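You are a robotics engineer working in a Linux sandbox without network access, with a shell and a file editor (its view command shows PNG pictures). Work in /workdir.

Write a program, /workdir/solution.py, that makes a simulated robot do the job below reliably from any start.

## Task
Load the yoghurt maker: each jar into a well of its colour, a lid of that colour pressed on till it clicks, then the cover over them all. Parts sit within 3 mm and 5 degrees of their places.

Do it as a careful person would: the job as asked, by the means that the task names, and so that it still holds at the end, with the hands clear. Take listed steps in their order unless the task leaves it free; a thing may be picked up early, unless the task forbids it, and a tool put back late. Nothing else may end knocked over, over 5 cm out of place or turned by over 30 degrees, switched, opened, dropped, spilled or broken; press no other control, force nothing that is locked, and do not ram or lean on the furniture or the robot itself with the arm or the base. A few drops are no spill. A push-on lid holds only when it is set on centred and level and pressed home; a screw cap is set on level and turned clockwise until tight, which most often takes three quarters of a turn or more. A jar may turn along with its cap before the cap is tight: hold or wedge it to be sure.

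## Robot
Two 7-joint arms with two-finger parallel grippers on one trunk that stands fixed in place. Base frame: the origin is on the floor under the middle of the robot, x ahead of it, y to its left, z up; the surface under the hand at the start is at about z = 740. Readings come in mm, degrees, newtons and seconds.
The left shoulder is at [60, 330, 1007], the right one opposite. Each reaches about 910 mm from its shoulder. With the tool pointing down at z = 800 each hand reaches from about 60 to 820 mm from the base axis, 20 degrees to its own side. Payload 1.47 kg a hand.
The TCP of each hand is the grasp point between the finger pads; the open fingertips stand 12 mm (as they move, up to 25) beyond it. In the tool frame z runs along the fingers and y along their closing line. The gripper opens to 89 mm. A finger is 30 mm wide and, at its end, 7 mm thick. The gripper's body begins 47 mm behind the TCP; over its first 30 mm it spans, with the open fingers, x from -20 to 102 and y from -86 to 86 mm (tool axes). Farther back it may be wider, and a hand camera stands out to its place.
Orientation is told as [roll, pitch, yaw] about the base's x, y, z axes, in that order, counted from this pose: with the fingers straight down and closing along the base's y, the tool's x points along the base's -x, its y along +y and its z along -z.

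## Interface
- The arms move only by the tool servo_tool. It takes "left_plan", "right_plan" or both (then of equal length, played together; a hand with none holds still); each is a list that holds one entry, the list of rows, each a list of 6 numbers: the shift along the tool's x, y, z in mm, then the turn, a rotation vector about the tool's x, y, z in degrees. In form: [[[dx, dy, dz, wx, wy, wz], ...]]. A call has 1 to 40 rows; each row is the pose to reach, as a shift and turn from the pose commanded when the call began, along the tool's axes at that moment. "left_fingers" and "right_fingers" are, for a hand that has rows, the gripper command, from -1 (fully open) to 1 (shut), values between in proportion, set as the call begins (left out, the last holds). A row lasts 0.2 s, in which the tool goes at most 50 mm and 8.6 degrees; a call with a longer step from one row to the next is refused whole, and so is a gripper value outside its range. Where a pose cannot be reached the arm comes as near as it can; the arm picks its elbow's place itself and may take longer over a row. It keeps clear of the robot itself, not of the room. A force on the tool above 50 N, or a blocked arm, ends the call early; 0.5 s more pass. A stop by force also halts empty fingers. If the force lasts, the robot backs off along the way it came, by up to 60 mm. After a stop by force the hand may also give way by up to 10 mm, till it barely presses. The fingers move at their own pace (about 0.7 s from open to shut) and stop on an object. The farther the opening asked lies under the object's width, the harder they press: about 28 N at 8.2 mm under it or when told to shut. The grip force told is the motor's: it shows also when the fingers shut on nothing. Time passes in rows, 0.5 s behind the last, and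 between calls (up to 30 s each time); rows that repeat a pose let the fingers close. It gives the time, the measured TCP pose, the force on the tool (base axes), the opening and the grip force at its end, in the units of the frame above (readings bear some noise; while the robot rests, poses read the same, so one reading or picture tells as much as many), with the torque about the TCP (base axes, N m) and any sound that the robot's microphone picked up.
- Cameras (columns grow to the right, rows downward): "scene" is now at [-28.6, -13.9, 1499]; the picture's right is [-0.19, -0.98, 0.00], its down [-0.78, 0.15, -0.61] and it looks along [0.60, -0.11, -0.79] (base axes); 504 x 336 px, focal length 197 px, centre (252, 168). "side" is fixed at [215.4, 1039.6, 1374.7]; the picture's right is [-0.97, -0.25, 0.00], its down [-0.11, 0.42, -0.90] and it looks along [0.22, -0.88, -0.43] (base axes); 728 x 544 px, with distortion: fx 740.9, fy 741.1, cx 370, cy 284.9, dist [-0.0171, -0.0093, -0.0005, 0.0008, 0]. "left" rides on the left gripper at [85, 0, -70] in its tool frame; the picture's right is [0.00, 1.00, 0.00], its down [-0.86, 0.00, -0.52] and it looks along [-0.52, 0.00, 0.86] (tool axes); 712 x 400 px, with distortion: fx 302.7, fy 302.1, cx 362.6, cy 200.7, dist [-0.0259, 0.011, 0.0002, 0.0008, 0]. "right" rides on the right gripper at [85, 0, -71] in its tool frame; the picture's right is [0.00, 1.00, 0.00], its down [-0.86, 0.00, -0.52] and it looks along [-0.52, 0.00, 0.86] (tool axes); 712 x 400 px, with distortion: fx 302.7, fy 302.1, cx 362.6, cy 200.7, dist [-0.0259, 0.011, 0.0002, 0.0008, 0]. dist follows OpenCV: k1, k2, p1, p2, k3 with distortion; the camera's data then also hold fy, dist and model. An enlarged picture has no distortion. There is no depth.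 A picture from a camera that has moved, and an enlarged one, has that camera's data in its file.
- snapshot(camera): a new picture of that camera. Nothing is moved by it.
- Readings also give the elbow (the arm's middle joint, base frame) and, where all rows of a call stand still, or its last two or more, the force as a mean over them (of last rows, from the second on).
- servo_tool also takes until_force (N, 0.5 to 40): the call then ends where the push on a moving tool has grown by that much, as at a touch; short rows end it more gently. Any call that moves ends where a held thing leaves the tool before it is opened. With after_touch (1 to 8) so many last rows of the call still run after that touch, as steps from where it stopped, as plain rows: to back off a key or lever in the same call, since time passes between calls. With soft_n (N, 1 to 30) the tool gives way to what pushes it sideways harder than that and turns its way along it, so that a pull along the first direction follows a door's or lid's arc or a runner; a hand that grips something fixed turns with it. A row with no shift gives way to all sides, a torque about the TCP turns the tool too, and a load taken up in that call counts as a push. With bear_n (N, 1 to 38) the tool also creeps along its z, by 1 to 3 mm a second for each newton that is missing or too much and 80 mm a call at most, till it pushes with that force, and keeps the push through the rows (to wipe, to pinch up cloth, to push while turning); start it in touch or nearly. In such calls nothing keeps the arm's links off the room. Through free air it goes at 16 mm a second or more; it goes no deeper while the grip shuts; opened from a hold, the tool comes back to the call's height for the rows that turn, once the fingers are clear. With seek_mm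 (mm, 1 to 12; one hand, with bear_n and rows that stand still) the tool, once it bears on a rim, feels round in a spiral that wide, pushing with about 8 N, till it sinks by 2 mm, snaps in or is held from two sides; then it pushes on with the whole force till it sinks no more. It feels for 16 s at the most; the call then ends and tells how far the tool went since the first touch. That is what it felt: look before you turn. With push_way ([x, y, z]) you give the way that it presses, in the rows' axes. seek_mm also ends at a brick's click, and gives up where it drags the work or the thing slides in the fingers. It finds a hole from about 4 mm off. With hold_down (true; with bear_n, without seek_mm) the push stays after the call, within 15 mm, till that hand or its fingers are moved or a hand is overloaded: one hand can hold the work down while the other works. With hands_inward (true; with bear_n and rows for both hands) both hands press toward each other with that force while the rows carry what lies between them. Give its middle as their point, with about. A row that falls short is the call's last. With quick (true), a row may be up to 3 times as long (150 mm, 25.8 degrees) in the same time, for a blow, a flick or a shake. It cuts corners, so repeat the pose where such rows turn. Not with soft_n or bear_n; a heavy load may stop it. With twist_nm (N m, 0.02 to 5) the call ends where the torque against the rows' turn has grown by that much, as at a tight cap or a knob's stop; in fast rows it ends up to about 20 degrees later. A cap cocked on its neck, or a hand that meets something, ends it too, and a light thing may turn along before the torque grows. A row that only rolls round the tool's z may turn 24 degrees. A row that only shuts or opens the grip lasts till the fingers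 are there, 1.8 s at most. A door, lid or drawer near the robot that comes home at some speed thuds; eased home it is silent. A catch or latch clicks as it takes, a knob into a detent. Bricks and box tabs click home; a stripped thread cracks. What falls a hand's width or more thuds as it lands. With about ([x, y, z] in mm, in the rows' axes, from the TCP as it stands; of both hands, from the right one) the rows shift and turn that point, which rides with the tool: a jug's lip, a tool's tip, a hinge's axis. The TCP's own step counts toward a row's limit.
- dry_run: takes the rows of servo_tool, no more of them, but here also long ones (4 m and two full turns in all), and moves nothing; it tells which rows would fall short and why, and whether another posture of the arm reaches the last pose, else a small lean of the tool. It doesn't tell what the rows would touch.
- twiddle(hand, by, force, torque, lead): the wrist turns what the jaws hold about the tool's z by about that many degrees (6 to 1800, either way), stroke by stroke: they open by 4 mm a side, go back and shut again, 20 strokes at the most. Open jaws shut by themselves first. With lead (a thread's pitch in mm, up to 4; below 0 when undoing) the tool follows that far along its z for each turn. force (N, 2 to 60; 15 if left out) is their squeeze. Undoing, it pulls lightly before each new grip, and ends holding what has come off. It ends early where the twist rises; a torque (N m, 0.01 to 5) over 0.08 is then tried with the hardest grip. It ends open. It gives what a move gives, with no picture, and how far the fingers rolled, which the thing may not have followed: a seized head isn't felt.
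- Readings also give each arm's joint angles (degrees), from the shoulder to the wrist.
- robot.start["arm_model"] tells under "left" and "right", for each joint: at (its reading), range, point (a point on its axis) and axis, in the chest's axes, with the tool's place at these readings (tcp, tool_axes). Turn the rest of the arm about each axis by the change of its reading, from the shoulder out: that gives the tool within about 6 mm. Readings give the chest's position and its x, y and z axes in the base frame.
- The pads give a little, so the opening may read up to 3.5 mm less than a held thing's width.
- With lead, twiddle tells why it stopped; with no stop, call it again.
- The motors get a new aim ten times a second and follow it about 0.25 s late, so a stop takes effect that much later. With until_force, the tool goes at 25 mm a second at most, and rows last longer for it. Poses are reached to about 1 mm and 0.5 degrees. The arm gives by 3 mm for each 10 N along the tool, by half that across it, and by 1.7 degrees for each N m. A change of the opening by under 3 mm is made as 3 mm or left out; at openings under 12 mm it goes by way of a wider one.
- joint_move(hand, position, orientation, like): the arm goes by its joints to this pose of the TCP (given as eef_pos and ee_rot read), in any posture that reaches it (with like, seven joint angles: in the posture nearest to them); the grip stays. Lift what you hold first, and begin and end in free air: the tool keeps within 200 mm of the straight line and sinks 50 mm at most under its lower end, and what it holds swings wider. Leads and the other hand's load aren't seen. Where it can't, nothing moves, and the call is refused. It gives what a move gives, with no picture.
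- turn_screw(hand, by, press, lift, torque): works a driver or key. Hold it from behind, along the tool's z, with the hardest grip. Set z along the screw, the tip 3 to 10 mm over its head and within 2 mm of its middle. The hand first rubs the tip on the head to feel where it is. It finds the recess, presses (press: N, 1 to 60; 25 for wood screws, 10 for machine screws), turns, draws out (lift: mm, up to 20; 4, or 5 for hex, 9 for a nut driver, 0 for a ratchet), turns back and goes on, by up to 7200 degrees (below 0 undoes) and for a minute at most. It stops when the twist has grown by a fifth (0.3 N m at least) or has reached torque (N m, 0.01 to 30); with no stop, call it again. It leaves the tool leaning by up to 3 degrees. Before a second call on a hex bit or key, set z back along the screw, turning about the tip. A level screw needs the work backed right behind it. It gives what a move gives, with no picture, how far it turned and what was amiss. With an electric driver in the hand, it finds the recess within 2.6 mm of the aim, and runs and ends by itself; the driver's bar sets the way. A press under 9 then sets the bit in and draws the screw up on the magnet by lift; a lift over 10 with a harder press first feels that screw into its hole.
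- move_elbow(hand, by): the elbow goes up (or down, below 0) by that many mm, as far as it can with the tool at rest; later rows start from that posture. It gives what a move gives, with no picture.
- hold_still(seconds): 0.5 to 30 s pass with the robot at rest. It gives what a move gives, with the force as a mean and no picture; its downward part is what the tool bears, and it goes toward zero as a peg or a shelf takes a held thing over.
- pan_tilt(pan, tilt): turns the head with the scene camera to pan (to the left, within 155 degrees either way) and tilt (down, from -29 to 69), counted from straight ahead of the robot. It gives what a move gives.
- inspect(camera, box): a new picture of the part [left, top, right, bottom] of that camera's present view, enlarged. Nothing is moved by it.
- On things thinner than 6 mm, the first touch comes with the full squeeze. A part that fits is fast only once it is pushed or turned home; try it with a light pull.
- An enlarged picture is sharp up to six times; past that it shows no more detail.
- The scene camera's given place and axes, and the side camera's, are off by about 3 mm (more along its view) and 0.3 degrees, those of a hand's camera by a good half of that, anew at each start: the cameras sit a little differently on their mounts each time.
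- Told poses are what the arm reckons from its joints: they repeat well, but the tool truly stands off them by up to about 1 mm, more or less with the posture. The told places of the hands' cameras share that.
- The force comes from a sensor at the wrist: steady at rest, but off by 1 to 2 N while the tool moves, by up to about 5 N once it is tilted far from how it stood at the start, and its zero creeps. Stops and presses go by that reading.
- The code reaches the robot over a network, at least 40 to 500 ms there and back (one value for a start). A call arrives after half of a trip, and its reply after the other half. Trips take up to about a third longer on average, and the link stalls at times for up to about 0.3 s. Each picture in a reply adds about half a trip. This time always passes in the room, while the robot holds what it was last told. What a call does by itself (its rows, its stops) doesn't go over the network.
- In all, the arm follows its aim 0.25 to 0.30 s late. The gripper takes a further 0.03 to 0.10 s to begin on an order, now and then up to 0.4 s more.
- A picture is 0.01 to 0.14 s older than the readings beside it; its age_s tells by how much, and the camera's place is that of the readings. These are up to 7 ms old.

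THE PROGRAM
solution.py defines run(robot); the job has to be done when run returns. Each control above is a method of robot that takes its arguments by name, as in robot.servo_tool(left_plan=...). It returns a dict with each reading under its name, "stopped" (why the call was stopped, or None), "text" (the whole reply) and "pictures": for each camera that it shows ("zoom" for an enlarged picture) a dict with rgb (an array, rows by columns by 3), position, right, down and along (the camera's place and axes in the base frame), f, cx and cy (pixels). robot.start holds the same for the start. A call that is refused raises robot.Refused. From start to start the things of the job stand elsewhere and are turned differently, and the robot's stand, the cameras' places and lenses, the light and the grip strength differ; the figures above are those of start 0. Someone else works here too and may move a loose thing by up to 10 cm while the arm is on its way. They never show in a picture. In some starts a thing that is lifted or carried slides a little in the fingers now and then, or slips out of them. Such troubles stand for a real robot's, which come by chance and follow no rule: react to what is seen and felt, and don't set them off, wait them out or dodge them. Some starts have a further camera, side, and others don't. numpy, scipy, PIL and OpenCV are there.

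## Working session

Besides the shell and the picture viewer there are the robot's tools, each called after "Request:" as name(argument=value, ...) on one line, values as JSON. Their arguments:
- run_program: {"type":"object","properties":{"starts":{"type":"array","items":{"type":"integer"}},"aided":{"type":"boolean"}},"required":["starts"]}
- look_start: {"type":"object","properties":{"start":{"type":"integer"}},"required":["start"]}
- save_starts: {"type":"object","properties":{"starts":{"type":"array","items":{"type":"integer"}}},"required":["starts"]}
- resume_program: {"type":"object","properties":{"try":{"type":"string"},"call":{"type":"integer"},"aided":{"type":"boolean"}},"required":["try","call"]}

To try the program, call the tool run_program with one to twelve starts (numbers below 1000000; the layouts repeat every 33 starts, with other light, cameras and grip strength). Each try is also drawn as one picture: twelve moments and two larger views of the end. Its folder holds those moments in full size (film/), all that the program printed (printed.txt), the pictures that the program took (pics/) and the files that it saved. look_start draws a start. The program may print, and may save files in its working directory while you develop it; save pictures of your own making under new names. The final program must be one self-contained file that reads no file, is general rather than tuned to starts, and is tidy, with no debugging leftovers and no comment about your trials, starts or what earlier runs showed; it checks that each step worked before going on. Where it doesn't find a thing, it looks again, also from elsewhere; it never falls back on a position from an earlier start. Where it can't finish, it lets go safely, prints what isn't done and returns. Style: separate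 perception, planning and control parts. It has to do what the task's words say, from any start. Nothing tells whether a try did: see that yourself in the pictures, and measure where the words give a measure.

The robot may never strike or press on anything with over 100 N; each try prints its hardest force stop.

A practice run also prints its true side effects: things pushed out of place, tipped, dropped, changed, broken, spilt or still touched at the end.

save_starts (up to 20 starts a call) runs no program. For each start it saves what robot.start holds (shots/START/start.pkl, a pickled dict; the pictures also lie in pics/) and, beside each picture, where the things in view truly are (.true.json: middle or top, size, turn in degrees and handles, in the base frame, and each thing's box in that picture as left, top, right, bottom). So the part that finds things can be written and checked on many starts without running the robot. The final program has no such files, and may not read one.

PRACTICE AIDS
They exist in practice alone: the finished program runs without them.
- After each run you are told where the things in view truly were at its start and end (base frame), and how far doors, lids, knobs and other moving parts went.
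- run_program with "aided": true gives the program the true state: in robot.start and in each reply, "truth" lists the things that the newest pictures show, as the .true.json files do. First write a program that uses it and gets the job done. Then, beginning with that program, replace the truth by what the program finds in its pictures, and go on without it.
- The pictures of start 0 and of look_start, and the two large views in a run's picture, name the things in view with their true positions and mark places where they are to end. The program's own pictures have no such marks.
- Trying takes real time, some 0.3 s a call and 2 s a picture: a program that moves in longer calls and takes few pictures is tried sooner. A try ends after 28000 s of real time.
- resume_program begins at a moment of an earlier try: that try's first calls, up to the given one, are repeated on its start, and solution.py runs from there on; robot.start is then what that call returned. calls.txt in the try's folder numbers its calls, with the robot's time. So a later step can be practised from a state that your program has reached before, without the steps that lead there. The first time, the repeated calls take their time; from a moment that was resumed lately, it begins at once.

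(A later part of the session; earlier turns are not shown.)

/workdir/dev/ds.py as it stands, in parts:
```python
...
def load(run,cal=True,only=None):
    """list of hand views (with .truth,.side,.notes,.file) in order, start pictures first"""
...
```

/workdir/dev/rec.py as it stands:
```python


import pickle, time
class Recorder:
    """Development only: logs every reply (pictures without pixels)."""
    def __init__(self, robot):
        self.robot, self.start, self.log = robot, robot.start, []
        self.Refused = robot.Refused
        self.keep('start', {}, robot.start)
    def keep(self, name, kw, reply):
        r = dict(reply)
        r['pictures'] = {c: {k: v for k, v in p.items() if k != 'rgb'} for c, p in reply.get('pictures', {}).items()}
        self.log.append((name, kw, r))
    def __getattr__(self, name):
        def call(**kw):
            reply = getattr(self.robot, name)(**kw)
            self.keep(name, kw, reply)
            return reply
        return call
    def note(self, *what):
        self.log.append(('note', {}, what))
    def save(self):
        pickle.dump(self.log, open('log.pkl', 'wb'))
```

```bash
cd /workdir; python3 - <<'EOF'
import pickle,numpy as np
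L=pickle.load(open('/workdir/runs/024_start71/log.pkl','rb'))
i=[k for k,l in enumerate(L) if l[0]=='note' and 'no longer' in str(l[2][0])][0]
for l in L[i-42:i+1]:
    if l[0]=='servo_tool': print(l[2].get('time_s'),l[2]['left_eef_pos'],l[2]['left_ee_rot'],l[2]['left_opening'],l[2]['left_force'],bool(l[2]['stopped']),[(t['centre'],t['tilt'],t['yaw']) for t in l[2]['truth'] if 'straw' in t['name'] and t['tilt']>10])
EOF
```

```text
329.9 [812.1, 83.1, 821.8] [0.0, 30.1, -173.7] 76.7 [-0.7, 0.4, -0.1] False [([817.0, 83.0, 766.0], 90, 6.0)]
333.4 [812.0, 83.1, 775.6] [0.0, 30.0, -174.2] 76.7 [-0.9, -0.3, -0.1] False [([817.0, 83.0, 766.0], 90, 6.0)]
335.2 [812.0, 83.2, 775.7] [0.0, 30.0, -174.1] 63.7 [-0.8, 0.1, -0.2] False [([817.0, 84.0, 766.0], 90, 6.0)]
337.8 [812.3, 82.4, 863.5] [0.0, 30.0, -174.2] 63.7 [-1.0, -0.1, -2.1] False [([818.0, 83.0, 854.0], 90, 6.0)]
341.7 [616.4, 198.9, 826.6] [-0.1, 29.8, -149.9] 63.7 [-1.0, 0.0, -2.5] False [([621.0, 202.0, 817.0], 90, 31.0)]
345.4 [615.4, 200.3, 781.0] [-0.2, 29.8, -149.9] 63.7 [-1.0, -0.1, -2.1] False [([620.0, 203.0, 771.0], 90, 31.0)]
348.1 [616.8, 199.9, 775.7] [0.0, 29.9, -149.8] 63.7 [-1.0, -0.2, -0.9] True [([621.0, 202.0, 766.0], 90, 31.0)]
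349.7 [615.9, 199.8, 775.8] [0.0, 29.9, -149.8] 72.0 [-1.2, 0.1, -0.4] False [([641.0, 214.0, 766.0], 90, -150.0)]
351.6 [615.5, 199.7, 787.0] [0.0, 29.9, -149.9] 72.0 [-0.9, 0.1, -0.8] False [([641.0, 214.0, 766.0], 90, -150.0)]
353.1 [615.9, 200.2, 825.3] [0.0, 29.9, -149.8] 72.0 [-0.8, 0.1, -0.7] False [([641.0, 214.0, 766.0], 90, -150.0)]
388.3 [615.5, 199.6, 846.8] [0.0, 29.9, -149.8] 72.0 [-0.8, 0.0, -1.0] False [([641.0, 214.0, 766.0], 90, -150.0)]
392.6 [612.5, 212.1, 822.1] [-0.1, 64.9, 119.6] 65.3 [-0.7, 0.0, 1.0] False [([641.0, 214.0, 766.0], 90, -150.0)]
```

```bash
cd /workdir; ls; cp -r src dev/src_v3; cat dev/build.sh; wc -l src/*; grep -n "note\b\|ROBOT\|Recorder\|sureness\|robot.save" src/*
```

```text
__pycache__
dev
pics
runs
shots
solution.py
src
start0
cd /workdir; cat src/0*.py src/1*.py src/2*.py src/3*.py > solution.py; [ "$1" = final ] || cat dev/rec.py >> solution.py; python3 -m py_compile solution.py && wc -l solution.py
  296 src/0_model.py
  343 src/1a_view.py
  215 src/1b_find.py
   52 src/1c_room.py
  367 src/2_planning.py
  162 src/3a_arm.py
  357 src/3b_job.py
 1792 total
src/1b_find.py:14:    note("part", str(part), fit.support, fit.count, fit.origin - part.base, quiet=True)
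src/1b_find.py:40:    note("gripfit", fit.support, fit.count, quiet=True)
src/1b_find.py:56:    note("maker", fit.support, fit.count, fit.origin - maker.base, quiet=True)
src/1b_find.py:172:    """(sureness, part) for what seems to stand on the table, or on a seat that counts as vacant."""
src/1b_find.py:189:    """(sureness, jar) for the labels that show as on a lying jar, away from the columns taken."""
src/1b_find.py:206:    taken = columns + [part.columns()[0] for sureness, part in candidates if sureness > 1.4]
src/1b_find.py:209:    for sureness, part in sorted(candidates, key=lambda candidate: -candidate[0]):
src/1b_find.py:210:        part.sureness = sureness
src/1b_find.py:212:        if apart and (sureness > 1.2 or wanted[part.kind, part.colour] > 0):
src/3a_arm.py:160:            note("press", self.clicked, self.force, self.position - start[:3], quiet=True)
src/3a_arm.py:161:        note("pressed", self.clicked, self.force, self.position - start[:3], quiet=self.clicked)
src/3b_job.py:43:                note(f"Setback: {setback}")
src/3b_job.py:52:            note("transfer", transfer.side, str(part), part.spot, transfer.grip.tilt, transfer.source.heading, transfer.source.lean or 45 * transfer.grip.by_ends,
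src/3b_job.py:89:                note("barred", arm.side, str(grip.part), bool(held), placing.pose(grip))
src/3b_job.py:178:                note("missing", world.missing(), quiet=len(views) > 12)
src/3b_job.py:218:        note("grip", seen, arm.grip.offset, arm.grip.tilt, quiet=seen)
src/3b_job.py:279:            note("line", error, quiet=True)
src/3b_job.py:304:            note("seat", str(seat), touched, height, grip.tilt - tilt, arm.force, quiet=good)
src/3b_job.py:326:        note("confirm", seen, error, quiet=good)
src/3b_job.py:343:def note(*what, quiet=False):
src/3b_job.py:344:    ROBOT.note(*what)
src/3b_job.py:349:    global ROBOT
src/3b_job.py:350:    robot = ROBOT = Recorder(robot)
src/3b_job.py:355:        robot.save()
```

```bash
cd /workdir; cat src/0_model.py src/1a_view.py
```

```text
"""Load the yoghurt maker: jars into the wells of their colour, lids on, cover over all.

The file has four parts: the model of the parts and the hand, perception (pictures to
positions), planning (positions to grasps and routes) and control (moves and their checks).
Lengths are in mm, angles in degrees, forces in N, all in the robot's base frame.
"""
import contextlib
import copy
import functools
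import itertools
import re
from collections import Counter
from dataclasses import dataclass, field

import cv2
import numpy as np
from scipy import ndimage
from scipy.spatial import ConvexHull
from scipy.spatial.transform import Rotation

# ======================================================================================
# Model: the parts, the hand and what is known of the table
# ======================================================================================

UP = np.array([0.0, 0.0, 1.0])
SIDES = ("left", "right")
COLOURS = ("red", "yellow", "blue")
NOMINAL_TABLE_Z = 740.0

# Heights count from a part's own underside.
JAR_R, JAR_H = 26.0, 64.0
MOUTH_R = 21.4
LABEL_R, LABEL_LOW, LABEL_HIGH = 26.05, 18.05, 41.95
YOGHURT_R, YOGHURT_LOW, YOGHURT_H = 23.3, 3.0, 49.85
LID_R, LID_H = 27.8, 14.7
LID_SEAT = 53.3                      # a closed lid's underside over its jar's underside
COVER_R, COVER_H = 115.0, 87.0
KNOB_R, KNOB_H, KNOB_BEVEL = 16.0, 112.0, 3.0
MAKER_R, LEDGE_H = 118.0, 30.0       # the cover stands on the ledge
DECK_R, DECK_H = 110.0, 38.0         # the jars stand on the deck
WELLS, WELL_CIRCLE_R = 7, 75.0
RIM_INNER_R, RIM_OUTER_R, RIM_H, RIM_BEVEL = 26.9, 30.8, 50.2, 2.1

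RADIUS = {"jar": JAR_R, "lid": LID_R, "cover": COVER_R}
HEIGHT = {"jar": JAR_H, "lid": LID_H, "cover": KNOB_H}
GRIP_WIDTH = {"jar": 2 * JAR_R, "lid": 2 * LID_R, "cover": 2 * KNOB_R}
APPROACH_GAP = {"jar": 13.0, "lid": 13.0, "cover": 20.0}   # opening beyond the grip width
RELEASE_GAP = 8.0

FULL_OPENING = 88.8
FINGER_HALF_WIDTH, FINGER_CORNER_R = 16.3, 4.0


def level(angle):
    """Horizontal unit vector(s) at that angle from the x axis."""
    a = np.radians(angle)
    return np.stack([np.cos(a), np.sin(a), np.zeros_like(a)], axis=-1)


def unit(v):
    return v / (np.linalg.norm(v, axis=-1, keepdims=True) + 1e-12)


def flat_distance(a, b):
    return np.linalg.norm(np.asarray(a)[..., :2] - np.asarray(b)[..., :2], axis=-1)


def wrapped(angle):
    return (angle + 180) % 360 - 180


def bearing(vector):
    return np.degrees(np.arctan2(vector[1], vector[0]))


def attitude(heading, tilt):
    """Tool axes (as columns) with a level closing line.

    The camera's side of the hand faces `heading`; the fingers lean that way by `tilt`.
    """
    heading, tilt = np.broadcast_arrays(np.asarray(heading, float), np.radians(tilt))
    ahead, cos, sin = level(heading), np.cos(tilt)[..., None], np.sin(tilt)[..., None]
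    x, z = cos * ahead + sin * UP, sin * ahead - cos * UP
    return np.stack([x, np.cross(z, x), z], axis=-1)


def fingertip(opening):
    """How far the fingertips stand beyond the TCP: the linkage extends them as they shut."""
    across = 35.47 - (FULL_OPENING - opening) / 2
    return np.sqrt(55.0 ** 2 - across ** 2) - 29.95


def finger_boxes(opening):
    """The fingers and their linkage as boxes (low corner, high corner) in the tool frame."""
    pad, tip = opening / 2, fingertip(opening)
    parts = [(FINGER_HALF_WIDTH, pad, pad + 7, tip - 42, tip),
             (8.5, pad + 7, pad + 13, tip - 42, tip - 10),
             (18.0, pad - 3, pad + 21, tip - 56, tip - 42),
             (15.0, pad + 21, pad + 32, tip - 70, tip - 49),
             (15.0, pad + 32, pad + 42, tip - 78, tip - 59)]
    boxes = []
    for half, inner, outer, back, front in parts:
        boxes.append(((-half, inner, back), (half, outer, front)))
        boxes.append(((-half, -outer, back), (half, -inner, front)))
    return np.array(boxes)


@dataclass(eq=False)
class Part:
    """A jar, a lid or the cover. `base` is the middle of its underside, `up` leads to its top."""
    kind: str
    colour: str
    base: np.ndarray
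    up: np.ndarray = field(default_factory=UP.copy)
    times_staged: int = 0
    setbacks: int = 0

    def __str__(self):
        return f"{self.colour} {self.kind}".strip()

    @staticmethod
    def resting(kind, colour, spot, up):
        """The part as it rests over that spot of the table: upright, lying or upside down."""
        centre = spot + (RADIUS[kind] if abs(up[2]) < 0.5 else HEIGHT[kind] / 2) * UP
        return Part(kind, colour, centre - HEIGHT[kind] / 2 * up, up)

    @property
    def upright(self):
        return self.up[2] > 0.5

    @property
    def lying(self):
        return abs(self.up[2]) < 0.5

    @property
    def centre(self):
        return self.base + HEIGHT[self.kind] / 2 * self.up

    @property
    def spot(self):
        """The middle of its footprint."""
        return self.centre - (RADIUS[self.kind] if self.lying else HEIGHT[self.kind] / 2) * UP

    @property
    def axes(self):
        return Rotation.align_vectors(self.up, UP)[0].as_matrix()

    def columns(self):
        """Upright cylinders (x, y, radius, bottom, top) that enclose it."""
        (x, y, z), radius, height = self.spot, RADIUS[self.kind], HEIGHT[self.kind]
        if self.kind == "cover":
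            return [(x, y, COVER_R, z, z + COVER_H), (x, y, KNOB_R, z, z + KNOB_H)]
        if self.lying:
            return [(x, y, np.hypot(radius, height / 2), z, z + 2 * radius)]
        return [(x, y, radius, z, z + height)]


@dataclass(eq=False)
class Seat:
    """A place in the maker for one part; `well` is None for the cover's."""
    kind: str
    colour: str
    well: int
    filled: bool = False
    offset: np.ndarray = field(default_factory=lambda: np.zeros(3))   # play in the well

    def __str__(self):
        return self.kind if self.well is None else f"{self.colour} {self.kind} of well {self.well}"


@dataclass
class Grip:
    """A part in the fingers: its base is at `offset` in the tool frame, and it stands upright
    when the hand has that `tilt`. A jar held `by_ends` lies instead, with its top toward the
    tool's y (1) or away from it (-1)."""
    part: Part
    offset: np.ndarray
    tilt: float
    by_ends: int = 0

    @property
    def width(self):
        return JAR_H if self.by_ends else GRIP_WIDTH[self.part.kind]

    @property
    def axes(self):
        """The part's axes in the tool frame."""
        return attitude(0, self.tilt).T @ Rotation.from_euler("x", 90 * self.by_ends, degrees=True).as_matrix()

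    def pose(self, spot, heading, lean=0.0):
        """The hand's pose(s) [x, y, z, heading, tilt] with the part resting on that spot; a
        lean of 90 lays it with its top toward the heading, one of -90 away from it."""
        kind, (heading, tilt) = self.part.kind, np.broadcast_arrays(heading, self.tilt - lean)
        centre = spot + (RADIUS[kind] if lean or self.by_ends else HEIGHT[kind] / 2) * UP
        position = centre - attitude(heading, tilt) @ (self.offset + HEIGHT[kind] / 2 * self.axes[:, 2])
        return np.concatenate([position, heading[..., None], tilt[..., None]], axis=-1)


class Maker:
    def __init__(self, base, yaw, colours):
        self.base, self.yaw, self.colours = np.array(base, float), yaw, list(colours)
        self.seats = {kind: [Seat(kind, c, i) for i, c in enumerate(colours)]
                      for kind in ("jar", "lid")}
        self.seats["cover"] = [Seat("cover", "", None)]

    @property
    def axes(self):
        return Rotation.from_euler("z", self.yaw, degrees=True).as_matrix()

    def well(self, index):
        """The middle of a well's floor."""
        return self.base + WELL_CIRCLE_R * level(self.yaw + index * 360 / WELLS) + DECK_H * UP

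    def place(self, seat):
        """Where the underside of the part in that seat belongs."""
        if seat.kind == "cover":
            return self.base + LEDGE_H * UP
        jar = self.well(seat.well) + self.seats["jar"][seat.well].offset
        return jar if seat.kind == "jar" else jar + LID_SEAT * UP

    def part_in(self, seat):
        return Part(seat.kind, seat.colour, self.place(seat))

    def vacant(self, kind):
        """Seats of that kind that can take a part now."""
        return [s for s in self.seats[kind] if not s.filled
                and (kind != "lid" or self.seats["jar"][s.well].filled)]

    def wanted(self):
        """How many parts of each (kind, colour) it has yet to get."""
        return Counter((s.kind, s.colour) for seats in self.seats.values() for s in seats if not s.filled)

    def contents(self):
        return [self.part_in(s) for seats in self.seats.values() for s in seats if s.filled]

    def columns(self):
        x, y, z = self.base
        return [(x, y, MAKER_R, z, z + LEDGE_H), (x, y, DECK_R, z, z + RIM_H)]


@dataclass
class World:
    maker: Maker
    loose: list                      # parts that still lie about
    room: object = None              # the obstacles that aren't part of the job
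    known_table: list = field(default_factory=list)   # spots where parts were seen standing

    @property
    def table_z(self):
        return self.maker.base[2]

    def columns(self, without=()):
        parts = [p for p in self.loose if p not in without] + self.maker.contents()
        return np.array(self.maker.columns() + [c for p in parts for c in p.columns()])

    def missing(self):
        """(kind, colour) of the parts that are neither in the maker nor known to lie about."""
        return list((self.maker.wanted() - Counter((p.kind, p.colour) for p in self.loose)).elements())

    def count_in(self, part, seat):
        self.loose.remove(part)
        seat.filled = True

    def count_seated(self):
        """Count in the jars and the cover that sit in a seat of theirs; a lid has yet to click."""
        for seat in self.maker.vacant("jar") + self.maker.vacant("cover"):
            for part in self.loose:
                if str(part) == str(self.maker.part_in(seat)) and np.linalg.norm(part.base - self.maker.place(seat)) < 3:
                    self.count_in(part, seat)
                    break

    def take_over(self, earlier):
        """Keep what an earlier look at the table has taught."""
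        self.known_table = [self.maker.base] + [part.spot for part in self.loose]
        if earlier:
            self.room = earlier.room
            self.known_table += earlier.known_table
            for part, old in itertools.product(self.loose, earlier.loose):
                if part.kind == old.kind and flat_distance(part.spot, old.spot) < 20:
                    part.times_staged, part.setbacks = old.times_staged, old.setbacks


class Room:
    """Heights of the furniture and other things round the job, and distances from them."""

    def __init__(self, corner, cell, heights, table_z):
        self.cell = cell
        self.origin = np.array([*corner, table_z])
        levels = table_z + cell * np.arange(int(450 / cell))
        free = levels > heights[..., None]
        self.distance = (ndimage.distance_transform_edt(free).astype(np.float32) * cell
                         if not free.all() else np.full(free.shape, 1e3, np.float32))

    def clearance(self, points):
        index = np.moveaxis((points - self.origin) / self.cell, -1, 0)
        return ndimage.map_coordinates(self.distance, index, order=1, mode="nearest")


# ======================================================================================
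# Perception: from pictures to the places of the parts and the heights of the room
# ======================================================================================

# Weights of R, G and B that make a surface stand out from what lies round it. Where that
# depends on the light ("any"), every change of colour counts.
SIGNAL = {"red": (1, -1, 0), "yellow": (0.5, 0.5, -1), "blue": (-1, 0, 1),
          "pale": (0.6, 0.4, 0), "dark": (-0.4, -0.4, -0.2), "any": (0, 0, 0)}
PALE = len(COLOURS)                  # the channel of View.tints that follows the colours
EDGE_STEP, EDGE_BLUR, LEAST_EDGE = 0.5, 0.9, 2.0       # pixels, pixels, grey levels a pixel
PRIOR_WEIGHT = 4.0                   # neighbouring edge points err alike, so they count for less


def ramp(value, low, high):
    return np.clip((value - low) / (high - low), 0, 1)


def remap(image, pixels, outside=0):
    """The image at these (column, row) places, of any array shape."""
    flat = pixels.reshape(-1, 2).astype(np.float32)
    padded = np.resize(flat, (len(flat) // 512 + 1, 512, 2))
    values = cv2.remap(image, padded, None, cv2.INTER_LINEAR, borderValue=(outside,) * 4)
    return values.reshape(-1, *image.shape[2:])[:len(flat)].reshape(pixels.shape[:-1] + image.shape[2:])


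def picture_axes(picture):
    """The camera's right, down and along, as rows."""
    return Rotation.from_matrix([picture["right"], picture["down"], picture["along"]]).as_matrix()


class Camera:
    """How a camera sits on its hand: as told, and how far it truly is from there (`shift`)."""

    def __init__(self, picture, tool_position, tool_axes):
        self.place = (picture["position"] - tool_position) @ tool_axes
        self.turn = picture_axes(picture) @ tool_axes
        self.shift = np.zeros(3)

    def calibrate(self, pictures):
        """Find the shift from where the fully open fingers show in these pictures."""
        errors = []
        for view in (View(picture, self, None) for picture in pictures):
            fit = fit_outline([view], finger_outline, view.tool_position, view.tool_axes,
                              (7.5, 7.5, 10.5), 4 * view.tool_axes.T)
            if fit.holds(0.8):
                errors.append((view.tool_position - fit.origin) @ view.tool_axes)
        if errors:
            self.shift = self.shift + np.median(errors, axis=0)


class View:
    """A picture from a hand's camera; the fingers, standing at `opening`, are masked out."""

    def __init__(self, picture, camera, opening):
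        self.rgb, self.opening = np.asarray(picture["rgb"], np.float32), opening
        self.axes = picture_axes(picture)
        self.tool_axes = self.axes.T @ camera.turn
        self.tool_position = picture["position"] - self.tool_axes @ camera.place
        self.eye = picture["position"] + self.tool_axes @ camera.shift
        self.focal = np.array([picture["f"], picture.get("fy", picture["f"])])
        self.centre = np.array([picture["cx"], picture["cy"]]) - 0.5
        self.distortion = np.array(picture.get("dist", np.zeros(5)), float)

    def project(self, points):
        local = (points - self.eye) @ self.axes.T
        x, y = np.moveaxis(np.clip(local[..., :2] / np.maximum(local[..., 2:], 1), -2.5, 2.5), -1, 0)
        k1, k2, p1, p2, k3 = self.distortion
        square = np.minimum(x * x + y * y, 2.5)
        radial = 1 + square * (k1 + square * (k2 + square * k3))
        bent = np.stack([x * radial + 2 * p1 * x * y + p2 * (square + 2 * x * x),
                         y * radial + 2 * p2 * x * y + p1 * (square + 2 * y * y)], axis=-1)
        return bent * self.focal + self.centre

    def from_tool(self, points):
        return self.tool_position + points @ self.tool_axes.T

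    def clear(self):
        """1 where the picture shows the room, 0 on the fingers and along the border."""
        mask = np.zeros(self.rgb.shape[:2], np.uint8)
        mask[4:-4, 4:-4] = 1
        for box in finger_boxes(self.opening) if self.opening else ():
            corners = self.project(self.from_tool(np.array(list(itertools.product(*box.T)))))
            cv2.fillConvexPoly(mask, cv2.convexHull(np.round(corners).astype(np.int32)), 0)
        return cv2.erode(mask, np.ones((5, 5))).astype(np.float32)

    def tints(self, table):
        """How red, yellow, blue and pale each pixel is against the table at these points, 0 to 1."""
        r, g, b = np.moveaxis(np.log(cv2.GaussianBlur(self.rgb, (0, 0), 1.0) + 8), -1, 0)
        layers = np.dstack([r - g, b - g, r])
        seen = table[self.sees(table)]
        usual = remap(layers, self.project(seen)) if len(seen) > 30 else layers.reshape(-1, 3)
        warm, cool, bright = np.moveaxis(layers - np.median(usual, axis=0), -1, 0)
        return np.dstack([ramp(warm - 0.4 * abs(cool), 0.16, 0.3),
                          ramp(-cool - 0.5 * abs(warm) - 0.3 * np.maximum(warm + cool, 0), 0.05, 0.12),
                          ramp(np.minimum(cool - warm, 3 * cool), 0.07, 0.16),
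                          ramp(bright, -0.05, 0.25)]).astype(np.float32)

    def sees(self, points, columns=()):
        """Which points lie in the clear part of the picture and behind none of the columns."""
        pixels = self.project(points)
        framed = ((pixels > 6) & (pixels < np.array(self.rgb.shape[1::-1]) - 7)).all(axis=1)
        between_pads = abs((points - self.tool_position) @ self.tool_axes[:, 1]) < (self.opening or 0) / 2 - 1
        seen = (remap(self.clear, pixels) > 0.99) | (framed & between_pads)
        rays = self.eye - points
        for x, y, radius, bottom, top in columns:
            start, end = (np.clip((z - points[:, 2]) / rays[:, 2], 0, 1) for z in (bottom, top))
            to_axis = (x, y) - points[:, :2]
            nearest = (to_axis * rays[:, :2]).sum(axis=1) / ((rays[:, :2] ** 2).sum(axis=1) + 1e-9)
            miss = to_axis - np.clip(nearest, start, end)[:, None] * rays[:, :2]
            seen &= (end <= start) | (np.linalg.norm(miss, axis=1) > radius + 1)
        return seen

    def edge_slopes(self, edges, reach):
        """For each edge point its pixel, its inward normal and the signal's slope along that."""
        pixels = self.project(edges.points)
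        normals = unit(self.project(edges.points + 0.1 * edges.tangents) - pixels)[:, ::-1] * (1, -1)
        inward = self.project(edges.points + 0.1 * edges.inward) - pixels
        normals *= np.sign((inward * normals).sum(axis=1))[:, None]
        count = int(np.ceil(reach / EDGE_STEP)) + 4
        steps = np.arange(-count, count + 1) * EDGE_STEP
        lines = pixels[:, None] + steps[:, None] * normals[:, None]
        sideways = normals[:, None, ::-1] * (1, -1)
        colour = sum(remap(self.rgb, lines + k * sideways) for k in (-1, 0, 1)) / 3
        rise = ndimage.gaussian_filter1d(colour, EDGE_BLUR / EDGE_STEP, 1, order=1, mode="nearest") / EDGE_STEP
        slopes = np.where(edges.signals.any(axis=1)[:, None], (rise * edges.signals[:, None]).sum(axis=-1),
                          np.sqrt((rise ** 2).mean(axis=-1)))
        return pixels, normals, steps, slopes


# ---- Outlines: the edges that a thing shows to an eye, in the thing's own frame ----

@dataclass
class Edges:
    """Points on edges. The signal rises from a point toward its `inward` side."""
    points: np.ndarray
    tangents: np.ndarray
    inward: np.ndarray
    signals: np.ndarray

    @staticmethod
    def of(points, tangents, inward, surface):
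        return Edges(*np.broadcast_arrays(points, tangents, inward, np.array(SIGNAL[surface], float)))

    @staticmethod
    def joined(several):
        return Edges(*(np.vstack(arrays) for arrays in zip(*(vars(e).values() for e in several))))

    def __getitem__(self, keep):
        return Edges(*(array[keep] for array in vars(self).values()))

    def placed(self, origin, axes):
        return Edges(origin + self.points @ axes.T, self.tangents @ axes.T, self.inward @ axes.T, self.signals)


def circle(eye, radius, height, facing, inward, surface, middle=0.0, count=60):
    """The stretch of a level circle whose outside faces the eye by a cosine within `facing`.

    `inward` is (outward, upward): the way into the surface from that circle.
    """
    out = level(np.arange(count) * 360 / count)
    points = middle + radius * out + height * UP
    cosine = (unit(eye - points) * out).sum(axis=1)
    edges = Edges.of(points, np.cross(UP, out), inward[0] * out + inward[1] * UP, surface)
    return edges[(cosine > facing[0]) & (cosine < facing[1])]


def flanks(eye, radius, low, high, surface):
    """The two sides of an upright cylinder, if the eye sees it obliquely."""
    across = np.hypot(*eye[:2])
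    heights = np.linspace(low, high, 6 if across > 0.3 * abs(eye[2]) + radius else 0)
    spread = np.degrees(np.arccos(min(radius / across, 1)))
    out = level(bearing(eye) + np.repeat([-spread, spread], len(heights)))
    return Edges.of(radius * out + np.tile(heights, 2)[:, None] * UP, UP, -out, surface)


def passing(eye, edges, height):
    """How far from the axis the rays to these edge points pass that height."""
    rays = edges.points - eye
    return flat_distance(eye + rays * (height - eye[2]) / rays[:, 2:], (0, 0))


NEAR, FAR, ALL_ROUND = (0.1, 1), (-1, -0.02), (-1, 1)
CLOSE = 260.0                        # within this distance the finer edges show


def jar_outline(colour, eye, setting):
    across, over = np.hypot(*eye[:2]), eye[2] - YOGHURT_H
    edges = [circle(eye, LABEL_R, LABEL_HIGH, NEAR, (0, -1), colour),
             flanks(eye, LABEL_R, LABEL_LOW + 3, LABEL_HIGH - 3, colour)]
    if setting != "in well":
        edges.append(circle(eye, LABEL_R, LABEL_LOW, NEAR, (0, 1), colour))
    if setting == "toppled" or over < 0.3 * across:         # the yoghurt shows from the side
        edges.append(circle(eye, YOGHURT_R + 0.5, YOGHURT_H, (0.4, 1), (0, -1), "pale"))
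        edges.append(circle(eye, YOGHURT_R + 0.5, YOGHURT_LOW, (0.4, 1), (0, 1), "pale"))
    elif np.linalg.norm(eye) > CLOSE:
        edges.append(circle(eye, YOGHURT_R, YOGHURT_H, FAR, (-1, 0), "pale"))
    else:                                                   # the glass mirrors it up to the mouth
        top = circle(eye, YOGHURT_R, YOGHURT_H, ALL_ROUND, (-1, 0), "pale")
        mouth = circle(eye, MOUTH_R, JAR_H, (-1 if across < 32 else -0.35, 1), (-1, 0), "pale")
        edges += [circle(eye, YOGHURT_R, YOGHURT_H, (-1, -0.2), (-1, 0), "any"),
                  mouth[passing(eye, mouth, YOGHURT_H) > YOGHURT_R + 0.8],
                  top[(passing(eye, top, JAR_H) > MOUTH_R + 0.5) & (across < 48)]]
        if across < 52:                                     # from above, the neck rings it in
            ring = circle(eye, MOUTH_R, YOGHURT_H, ALL_ROUND, (-1, 0), "dark")
            edges.append(ring[ring.points[:, :2] @ eye[:2] < 0.7 * MOUTH_R * across])
    return edges


def lid_outline(colour, eye, setting):
    far = circle(eye, LID_R, LID_H - 0.5, FAR, (-1, 0), colour)
    if np.linalg.norm(eye) > CLOSE:
        return [far, circle(eye, LID_R, 0.3, NEAR, (0, 1), colour)]
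    grazing, facing = (-0.02, 0.25), (0.25, 1)              # where it is grazed, the wall is a mirror
    return [far, circle(eye, LID_R, LID_H - 1, grazing, (-1, 0), colour),
            circle(eye, LID_R, LID_H - 1, facing, (0, 1), "any"), circle(eye, LID_R, 0.3, facing, (0, 1), colour)]


def cover_outline(colour, eye, setting):
    if np.linalg.norm(eye - KNOB_H * UP) < CLOSE - 60:      # from close by, the knob alone is plain to see
        bevel = circle(eye, KNOB_R, KNOB_H - KNOB_BEVEL, ALL_ROUND, (-1, 0), "any", count=40)
        return [circle(eye, KNOB_R, COVER_H, NEAR, (0, 1), "any", count=40),
                circle(eye, KNOB_R - KNOB_BEVEL, KNOB_H, (-1, -0.2), (-1, 0), "any", count=40),
                bevel[passing(eye, bevel, KNOB_H) > KNOB_R - KNOB_BEVEL + 1.5]]
    return [circle(eye, COVER_R, 0, ALL_ROUND, (-1, 0), "dark", count=120),
            circle(eye, KNOB_R - 1, KNOB_H - 2, FAR, (-1, 0), "pale", count=40),
            flanks(eye, KNOB_R, COVER_H + 4, KNOB_H - 5, "pale")]


def outline(part, setting=""):
    """The part's edges as a function of the eye's place."""
    edges = {"jar": jar_outline, "lid": lid_outline, "cover": cover_outline}[part.kind]
    return lambda eye: Edges.joined(edges(part.colour, eye, setting or ("" if part.upright else "toppled")))


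def rim_outline(maker, eye):
    """The coloured rims of the wells, in the maker's frame."""
    several = []
    middles = WELL_CIRCLE_R * level(np.arange(WELLS) * 360 / WELLS)
    for middle, seat in zip(middles, maker.seats["jar"]):
        arcs = [(RIM_OUTER_R, RIM_H, FAR, (-1, 0)), (RIM_OUTER_R, DECK_H + 0.3, NEAR, (0, 1))]
        if not seat.filled:
            arcs += [(RIM_INNER_R, RIM_H - RIM_BEVEL, NEAR, (1, 0)), (RIM_INNER_R, DECK_H + 0.4, (-1, -0.1), (0, 1))]
        edges = Edges.joined([circle(eye, *arc, seat.colour, middle, 40) for arc in arcs])
        nearest = np.sort(flat_distance(edges.points[:, None], middles), axis=1)
        several.append(edges[nearest[:, 1] > RIM_OUTER_R + 6])
    return Edges.joined(several)


def lid_tops_outline(maker, eye):
    """The tops of the closed lids, in the maker's frame."""
    return Edges.joined([circle(eye, LID_R, LID_H - 0.5, (-1, 0.05), (-1, 0), seat.colour,
                                (maker.place(seat) - maker.base) @ maker.axes, 40) for seat in maker.seats["lid"]])


def finger_outline(eye):
    """Edges of the fully open fingers, in the tool frame."""
    pad = FULL_OPENING / 2
    lines = [((16, pad + 3.3, 8.7), (16, pad + 6.1, 8.7), (0, 0, -1)),
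             ((-11, pad, 10.6), (11, pad, 10.6), (0, 1, 0)),
             ((-15, pad, 7), (-15, pad, -20), (0, 1, 0)),
             ((16, pad + 6.43, 9), (16, pad + 6.43, -2), (0, -1, 0)),
             ((16, pad + 7.25, -8), (16, pad + 7.25, -20), (0, -1, 0))]
    return Edges.joined([Edges.of(np.linspace(start, end, 12), unit(end - start), inward, "dark")
                         for start, end, inward in np.vstack([lines, np.multiply(lines, (1, -1, 1))])])


# ---- Fitting outlines to pictures ----

@dataclass
class Fit:
    origin: np.ndarray
    axes: np.ndarray
    support: float                   # the share of the visible outline that the pictures bear out
    count: int                       # the number of outline points that they bear out

    def holds(self, support=0.5, count=16):
        return self.support >= support and self.count >= count


def fit_outline(views, shape, origin, axes, search, shifts, turns=(), columns=()):
    """Move a thing till its outline, shape(eye), lies on the edges in the views.

    `shifts` and `turns` are its freedoms: vectors as long as it may be expected to be off, in
    mm and degrees. `search` tells how many mm it is first searched for along each shift.
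    """
    shifts, turns = np.array(shifts, float), np.radians(np.reshape(turns, (-1, 3)))
    state, result = np.zeros(len(shifts) + len(turns)), Fit(origin, axes, 0.0, 0)

    def measure(reach_mm, reach_pixels):
        """For each view: how its edge points move with each freedom, and the slopes across them."""
        for view in views:
            edges = shape((view.eye - result.origin) @ result.axes).placed(result.origin, result.axes)
            edges = edges[view.sees(edges.points, columns)]
            if len(edges.points) < 5:
                continue
            scale = view.focal[0] / np.median((edges.points - view.eye) @ view.axes[2])
            pixels, normals, steps, slopes = view.edge_slopes(edges, reach_pixels + reach_mm * scale)
            moves = [*shifts, *(np.cross(turn, edges.points - result.origin) for turn in turns)]
            rates = [((view.project(edges.points + 0.01 * m) - pixels) * normals).sum(axis=1) for m in moves]
            yield 100 * np.array(rates).T, steps, slopes, scale

    def apply(change):
        state[:] += change
        result.origin = origin + state[:len(shifts)] @ shifts
        result.axes = Rotation.from_rotvec(state[len(shifts):] @ turns).as_matrix() @ axes

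    spans = [0.75 * np.arange(-int(mm / 0.75), int(mm / 0.75) + 1) for mm in search]
    grid = np.array(list(itertools.product(*spans))) / np.linalg.norm(shifts, axis=1)
    merit = -1e-3 * (grid ** 2).sum(axis=1)
    for rates, steps, slopes, scale in measure(np.linalg.norm(search), 1):
        strength = ndimage.maximum_filter1d(np.sqrt(np.clip(slopes - 1, 0, 16)), 1 + 2 * int(1 + 0.5 * scale))
        index = np.clip(np.round((rates[:, :len(shifts)] @ grid.T - steps[0]) / EDGE_STEP), 0, len(steps) - 1)
        merit += np.take_along_axis(strength, index.astype(int), axis=1).sum(axis=0)
    apply(np.pad(grid[merit.argmax()], (0, len(turns))))

    for reach in (1.5, 0.8, 0.5):
        found = [(rates, *strongest(steps, slopes), np.full(len(rates), 0.4 + 0.15 * scale))
                 for rates, steps, slopes, scale in measure(reach, 1)]
        if not found:
            break
        rates, offsets, strengths, scatter = (np.concatenate(column) for column in zip(*found))
        trust = ramp(strengths, LEAST_EDGE, 3 * LEAST_EDGE) / scatter ** 2
        change = np.zeros_like(state)
        for softness in (4, 2, 1, 1, 1):
            weights = trust / (1 + ((offsets - rates @ change) / (softness * scatter)) ** 2) ** 2
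            change = np.linalg.solve(rates.T * weights @ rates + PRIOR_WEIGHT * np.eye(len(state)),
                                     rates.T * weights @ offsets - PRIOR_WEIGHT * state)
        apply(change)
        borne_out = (strengths > LEAST_EDGE) & (abs(offsets - rates @ change) < 2 * scatter)
        result.support, result.count = borne_out.mean(), borne_out.sum()
    return result


def strongest(steps, slopes):
    """Where each row of slopes has its highest peak, to a fraction of a step, and how high."""
    before, at, after = slopes[:, 2:-4], slopes[:, 3:-3], slopes[:, 4:-2]
    peaks = np.where((at >= before) & (at > after), at, 0)
    best = np.arange(len(slopes)), peaks.argmax(axis=1)
    fraction = (before - after)[best] / (2 * (before - 2 * at + after)[best] - 1e-9)
    return steps[best[1] + 3] + EDGE_STEP * np.clip(fraction, -0.5, 0.5), peaks[best]
```

```bash
cd /workdir; cat src/1b_find.py src/1c_room.py
```

```text
def fit_part(views, part, columns=(), search=7.5, rise=3.0, setting=""):
    """Refine the place of a part at rest; its height may be off by `rise`."""
    turns = [20 * UP] if part.lying else [(8, 0, 0), (0, 8, 0)] if part.up[2] < 1 - 1e-6 else []
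    return fit_outline(views, outline(part, setting), part.base, part.axes, (search, search, 0),
                       np.diag([8, 8, rise]), turns, columns)


def refit_part(view, part, columns, setting=""):
    """Bring a part's place up to date; returns whether the view bears it out."""
    fit = fit_part([view], part, columns, setting=setting)
    seen = fit.holds(0.5, 20)
    note("part", str(part), fit.support, fit.count, fit.origin - part.base, quiet=True)
    if seen:
        part.base, part.up = fit.origin, fit.axes[:, 2]
    return seen


def fit_grip(view, grip, sag=0.0, swing=None):
    """Refine where a held part sits. It can slide down between the pads and swing about them:
    the fit starts from that `sag` and, if one is given, fits the `swing` too."""
    x, y, z = view.tool_axes.T
    turn = Rotation.from_rotvec((swing or 0) * y, degrees=True).as_matrix()
    pivot = view.from_tool(np.array([0, 0, fingertip(view.opening)]))
    base = pivot + turn @ (view.from_tool(grip.offset) - pivot) - sag * UP
    return fit_outline([view], outline(grip.part), base, turn @ view.tool_axes @ grip.axes, (3, 1.5, 2.3),
                       (5 * x, 2 * y, 5 * z), [] if swing is None else [6 * y])


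def refit_grip(view, grip):
    """Bring the grip up to date; returns whether the view bears it out."""
    fit = fit_grip(view, grip)
    slid = [(sag, None, 0.8, 0.05) for sag in (4, 8, 12, -4)]
    swung = [(0, swing, 0.72, 0.1) for swing in (0, -8, 8, -16, 16)]
    for sag, swing, enough, gain in slid + swung:
        if not fit.holds(enough):
            other = fit_grip(view, grip, sag, swing)
            fit = other if other.support > fit.support + gain else fit
    note("gripfit", fit.support, fit.count, quiet=True)
    if fit.holds(0.45):
        up = fit.axes[:, 2] @ view.tool_axes
        grip.tilt = np.degrees(np.arctan2(up[0], -up[2]))
        grip.offset = (fit.origin - view.tool_position) @ view.tool_axes
    return fit.holds(0.45)


def refit_maker(views, maker, columns=(), search=6.0):
    """Bring the maker's place up to date; returns whether the views bear it out."""
    if all(seat.filled for seat in maker.seats["lid"]):
        shape = lid_tops_outline
    else:
        shape, columns = rim_outline, [*columns, *(p.columns()[0] for p in maker.contents())]
    fit = fit_outline(views, functools.partial(shape, maker), maker.base, maker.axes, (search, search, 0),
                      np.diag([8, 8, 3]), 3 * UP, columns)
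    note("maker", fit.support, fit.count, fit.origin - maker.base, quiet=True)
    seen = fit.holds(0.8, 14) or fit.holds(0.4, 25) or fit.holds(0.27, 300)
    if seen:
        maker.base = fit.origin
        maker.yaw += Rotation.from_matrix(fit.axes @ maker.axes.T).as_rotvec(degrees=True)[2]
    return seen


def refit_jar(views, maker, seat, columns=()):
    """Bring a seated jar's place in its well up to date; returns whether the views bear it out."""
    jar = maker.part_in(seat)
    others = [p.columns()[0] for p in maker.contents() if flat_distance(p.base, jar.base) > 1]
    fit = fit_part(views, jar, [*columns, *others], 3, 0.5, "in well")
    offset = (fit.origin - maker.well(seat.well)) * (1, 1, 0)
    seen = fit.holds(0.5, 12) and np.linalg.norm(offset) < 3
    if seen:
        seat.offset = offset
    return seen


# ---- Finding things on the table ----

CELL = 3.0
TABLE_GRID = np.moveaxis(np.mgrid[270:1020:CELL, -720:450:CELL, 0:1], 0, -1)[:, :, 0]


class Overhead:
    """The views' tints laid over each other on level planes: what lies in a plane coincides."""

    def __init__(self, views, table):
        self.views, self.table_z = views, table[0, 2]
        self.tints = [view.tints(table) for view in views]
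        self.plane = functools.lru_cache(maxsize=None)(self.plane)

    def plane(self, height):
        total, weight = 0, 0.3
        for view, tints in zip(self.views, self.tints):
            pixels = view.project(TABLE_GRID + (self.table_z + height) * UP)
            clear = remap(view.clear, pixels)[..., None]
            total, weight = total + clear * remap(tints, pixels), weight + clear
        return total / weight

    def mean(self, height, inner, outer):
        """The mean tints in a ring round each cell."""
        span = np.arange(-int(outer / CELL), int(outer / CELL) + 1) * CELL
        distance = np.hypot(span[:, None], span)
        ring = ((distance >= inner) & (distance <= outer)).astype(np.float32)
        return cv2.filter2D(self.plane(height), -1, ring / ring.sum())

    def evidence(self, kind, raised=0.0):
        """For each cell and colour, how much it looks as if such a thing stood there."""
        if kind == "rim":
            found = self.mean(RIM_H - 3, RIM_INNER_R - 1, RIM_OUTER_R + 1) - self.mean(RIM_H - 3, 0, 18)
        elif kind == "lid":
            top = raised + LID_H - 2
            found = self.mean(top, 0, LID_R - 3) - 0.8 * self.mean(top, LID_R + 5, LID_R + 12)
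        elif kind == "jar":
            top = raised + YOGHURT_H
            pale = self.mean(top, 0, YOGHURT_R - 2) - self.mean(top, YOGHURT_R + 5, YOGHURT_R + 12)
            label = self.mean(raised + (LABEL_LOW + LABEL_HIGH) / 2, LABEL_R - 4, LABEL_R + 3)
            found = pale[..., PALE:] * ramp(label, 0.0, 0.25) + 0.2 * label
        else:
            top = raised + KNOB_H
            pale = self.mean(top, 0, KNOB_R - 2) - self.mean(top, KNOB_R + 4, KNOB_R + 14)
            return pale[..., PALE:]
        return found[..., :PALE]

    def peaks(self, evidence, least, most):
        """The best local peaks, as (point on the table, channel, evidence)."""
        best = evidence.max(axis=-1)
        cells = np.argwhere((best == ndimage.maximum_filter(best, 11)) & (best > least))
        cells = sorted(map(tuple, cells), key=lambda cell: -best[cell])[:most]
        return [(TABLE_GRID[cell] + self.table_z * UP, evidence[cell].argmax(), best[cell]) for cell in cells]


def find_maker(views, known=None):
    """The maker, or None. `known` is the maker as last seen, which tells what is in it."""
    table_z = known.base[2] if known else NOMINAL_TABLE_Z
    overhead = Overhead(views, TABLE_GRID[::8, ::8].reshape(-1, 3) + table_z * UP)
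    rims = overhead.evidence("rim")
    wells, yaws = [rims.max(axis=-1)] * WELLS, np.arange(0, 360 / WELLS, 2.5)
    if known:
        inside = {"jar": overhead.evidence("jar", DECK_H), "lid": overhead.evidence("lid", DECK_H + LID_SEAT)}
        wells, yaws = [rims[..., COLOURS.index(c)] for c in known.colours], known.yaw + np.arange(-180, 180, 2.5)
        for kind, evidence in inside.items():
            for seat in known.seats[kind]:
                if seat.filled:
                    wells[seat.well] = evidence[..., COLOURS.index(seat.colour)]
    best = (0.0,)
    for yaw in yaws:
        steps = np.round(WELL_CIRCLE_R / CELL * level(yaw + np.arange(WELLS) * 360 / WELLS)[:, :2]).astype(int)
        score = sum(np.roll(well, -step, (0, 1)) for well, step in zip(wells, steps)) / WELLS
        cell = np.unravel_index(score.argmax(), score.shape)
        if score[cell] > best[0]:
            best = score[cell], cell, yaw, (cell + steps) % score.shape
    if best[0] < 0.2:
        return None
    _, cell, yaw, cells = best
    maker = copy.deepcopy(known) if known else Maker(np.zeros(3), 0, [COLOURS[rims[tuple(c)].argmax()] for c in cells])
    maker.base, maker.yaw = TABLE_GRID[cell] + table_z * UP, yaw
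    return maker if refit_maker(views, maker) else None


def fit_stray(views, part, columns):
    """Refine the place of a part on a seat, where it may also have caught on the rim and lean."""
    best = upright = fit_part(views, part, columns, 8, 3, "in well")
    for angle in range(0, 360, 90) if part.kind != "cover" else ():
        up = unit(UP + 0.2 * level(angle))
        guess = Part(part.kind, part.colour, part.base + 4 * UP + 0.8 * HEIGHT[part.kind] * (UP - up), up)
        fit = fit_part(views, guess, columns, 6, 4, "in well")
        if fit.support > max(best.support, upright.support + 0.15):
            best = fit
    return best


def standing_parts(overhead, maker, columns):
    """(sureness, part) for what seems to stand on the table, or on a seat that counts as vacant."""
    for kind, least_support in (("jar", 0.33), ("lid", 0.4), ("cover", 0.2)):
        floors = [(0.0, flat_distance(TABLE_GRID, maker.base) > MAKER_R + RADIUS[kind] - 12)]
        places = np.array([maker.place(seat) for seat in maker.vacant(kind)])
        if len(places):
            floors.append((places[0, 2] - maker.base[2], flat_distance(TABLE_GRID[:, :, None], places).min(axis=-1) < 18))
        for height, region in floors:
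            evidence = overhead.evidence(kind, height) * region[..., None]
            for spot, channel, strength in overhead.peaks(evidence, 0.35, 4 if kind == "cover" else 14):
                part = Part(kind, "" if kind == "cover" else COLOURS[channel], spot + height * UP)
                fit = fit_stray(overhead.views, part, columns) if height else fit_part(overhead.views, part, columns, 8, 0.5)
                part.base, part.up = fit.origin if height else np.array([*fit.origin[:2], spot[2]]), fit.axes[:, 2]
                if fit.holds(least_support, 30) and strength * fit.support > 0.6 * least_support:
                    yield min(strength, 1) * fit.support / least_support, part


def toppled_jars(overhead, taken, columns):
    """(sureness, jar) for the labels that show as on a lying jar, away from the columns taken."""
    top = 2 * JAR_R - 5
    evidence = (overhead.mean(top, 0, 13) - 0.5 * overhead.mean(top, 30, 38))[..., :PALE]
    evidence[column_gaps(TABLE_GRID + overhead.table_z * UP, np.array(taken)).min(axis=-1) < 12] = 0
    for spot, channel, _ in overhead.peaks(evidence, 0.3, 6):
        guesses = [Part.resting("jar", COLOURS[channel], spot, level(angle)) for angle in range(0, 360, 20)]
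        fit = max((fit_part(overhead.views, guess, columns, 14, 0.5) for guess in guesses), key=lambda f: f.support)
        if fit.holds(0.5, 30):
            yield fit.support / 0.33, Part("jar", COLOURS[channel], fit.origin, fit.axes[:, 2])


def find_parts(views, maker):
    """The jars, lids and covers that are on the table, the surest first."""
    around = np.vstack([maker.base + radius * level(np.arange(0, 360, 3.0)) for radius in (140, 170, 200)])
    overhead = Overhead(views, around)
    columns = maker.columns() + [p.columns()[0] for p in maker.contents()]
    candidates = list(standing_parts(overhead, maker, columns))
    taken = columns + [part.columns()[0] for sureness, part in candidates if sureness > 1.4]
    candidates += toppled_jars(overhead, taken, columns)
    parts, wanted = [], maker.wanted()
    for sureness, part in sorted(candidates, key=lambda candidate: -candidate[0]):
        part.sureness = sureness
        apart = all(flat_distance(part.spot, p.spot) > RADIUS[part.kind] + RADIUS[p.kind] - 12 for p in parts)
        if apart and (sureness > 1.2 or wanted[part.kind, part.colour] > 0):
            parts.append(part)
            wanted[part.kind, part.colour] -= 1
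    return parts


# ---- The room: heights from pairs of views ----

ROOM_CORNER, ROOM_CELL, ROOM_SHAPE = (200.0, -800.0), 5.0, (200, 290)


def stereo_points(first, second):
    """Points on the textured surfaces that both views show."""
    if (second.eye - first.eye) @ first.axes[0] < 0:
        first, second = second, first
    baseline = np.linalg.norm(second.eye - first.eye)
    right = (second.eye - first.eye) / baseline
    down = unit(np.cross(first.axes[2], right))
    focal, most = 180.0, 16 * int(baseline / 16)          # so nothing nearer than 180 mm is found
    rows, columns = np.mgrid[-120:120, -215 - most:215]
    rays = (columns[..., None] * right + rows[..., None] * down) / focal + np.cross(right, down)
    images, masks = [], []
    for view in (first, second):
        pixels = view.project(view.eye + 500 * rays)
        grey = cv2.GaussianBlur(view.rgb.mean(axis=2), (0, 0), 0.8)
        images.append(remap(grey * 150 / np.median(grey), pixels))
        masks.append(remap(view.clear, pixels) > 0.99)
    matcher = cv2.StereoSGBM_create(0, most, 5, P1=200, P2=1600, disp12MaxDiff=1, uniquenessRatio=12,
                                    speckleWindowSize=120, speckleRange=2, mode=cv2.STEREO_SGBM_MODE_HH)
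    disparity = matcher.compute(*(np.clip(0.8 * image, 0, 255).astype(np.uint8) for image in images)) / 16
    there = np.dstack([columns - columns.min() - disparity, rows - rows.min()])
    slopes = [cv2.Sobel(image, -1, 1, 0) / 8 for image in (images[0], remap(images[1], there))]
    energy, other, shared = (cv2.blur(a * b, (9, 9)) for a, b in (slopes[:1] * 2, slopes[1:] * 2, slopes))
    good = (disparity > 4) & masks[0] & (remap(np.float32(masks[1]), there) > 0.99)
    good &= (energy > 1.0) & (shared > 0.7 * np.sqrt(abs(energy * other)))
    good = cv2.morphologyEx(np.uint8(good), cv2.MORPH_OPEN, np.ones((3, 3))) > 0
    return first.eye + rays[good] * (focal * baseline / disparity[good])[:, None]


def map_room(pairs, world):
    """The heights of what stands round the job; the job's own things are left out."""
    points = np.vstack([stereo_points(*pair) for pair in pairs])
    points = points[points[:, 2] > world.table_z + 22]
    points = points[column_gaps(points, world.columns()).min(axis=1) > 18]
    cells = np.round((points[:, :2] - ROOM_CORNER) / ROOM_CELL).astype(int)
    inside = ((cells >= 0) & (cells < ROOM_SHAPE)).all(axis=1)
    heights = np.zeros(ROOM_SHAPE)
    np.maximum.at(heights, tuple(cells[inside].T), points[inside, 2])
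    heights = ndimage.grey_opening(ndimage.grey_closing(heights, 2), 3)
    patches, _ = ndimage.label(heights > 0)
    heights[np.bincount(patches.ravel())[patches] < 80] = 0         # specks are mismatches
    heights = np.maximum.accumulate(ndimage.grey_closing(heights, 9), axis=0)   # hidden counts as filled
    for x, y, *_ in world.columns():
        i, j = np.round(((x, y) - np.array(ROOM_CORNER)) / ROOM_CELL).astype(int)
        heights[max(i - 4, 0):i + 5, max(j - 4, 0):j + 5] = 0
    return Room(ROOM_CORNER, ROOM_CELL, heights, world.table_z)
```

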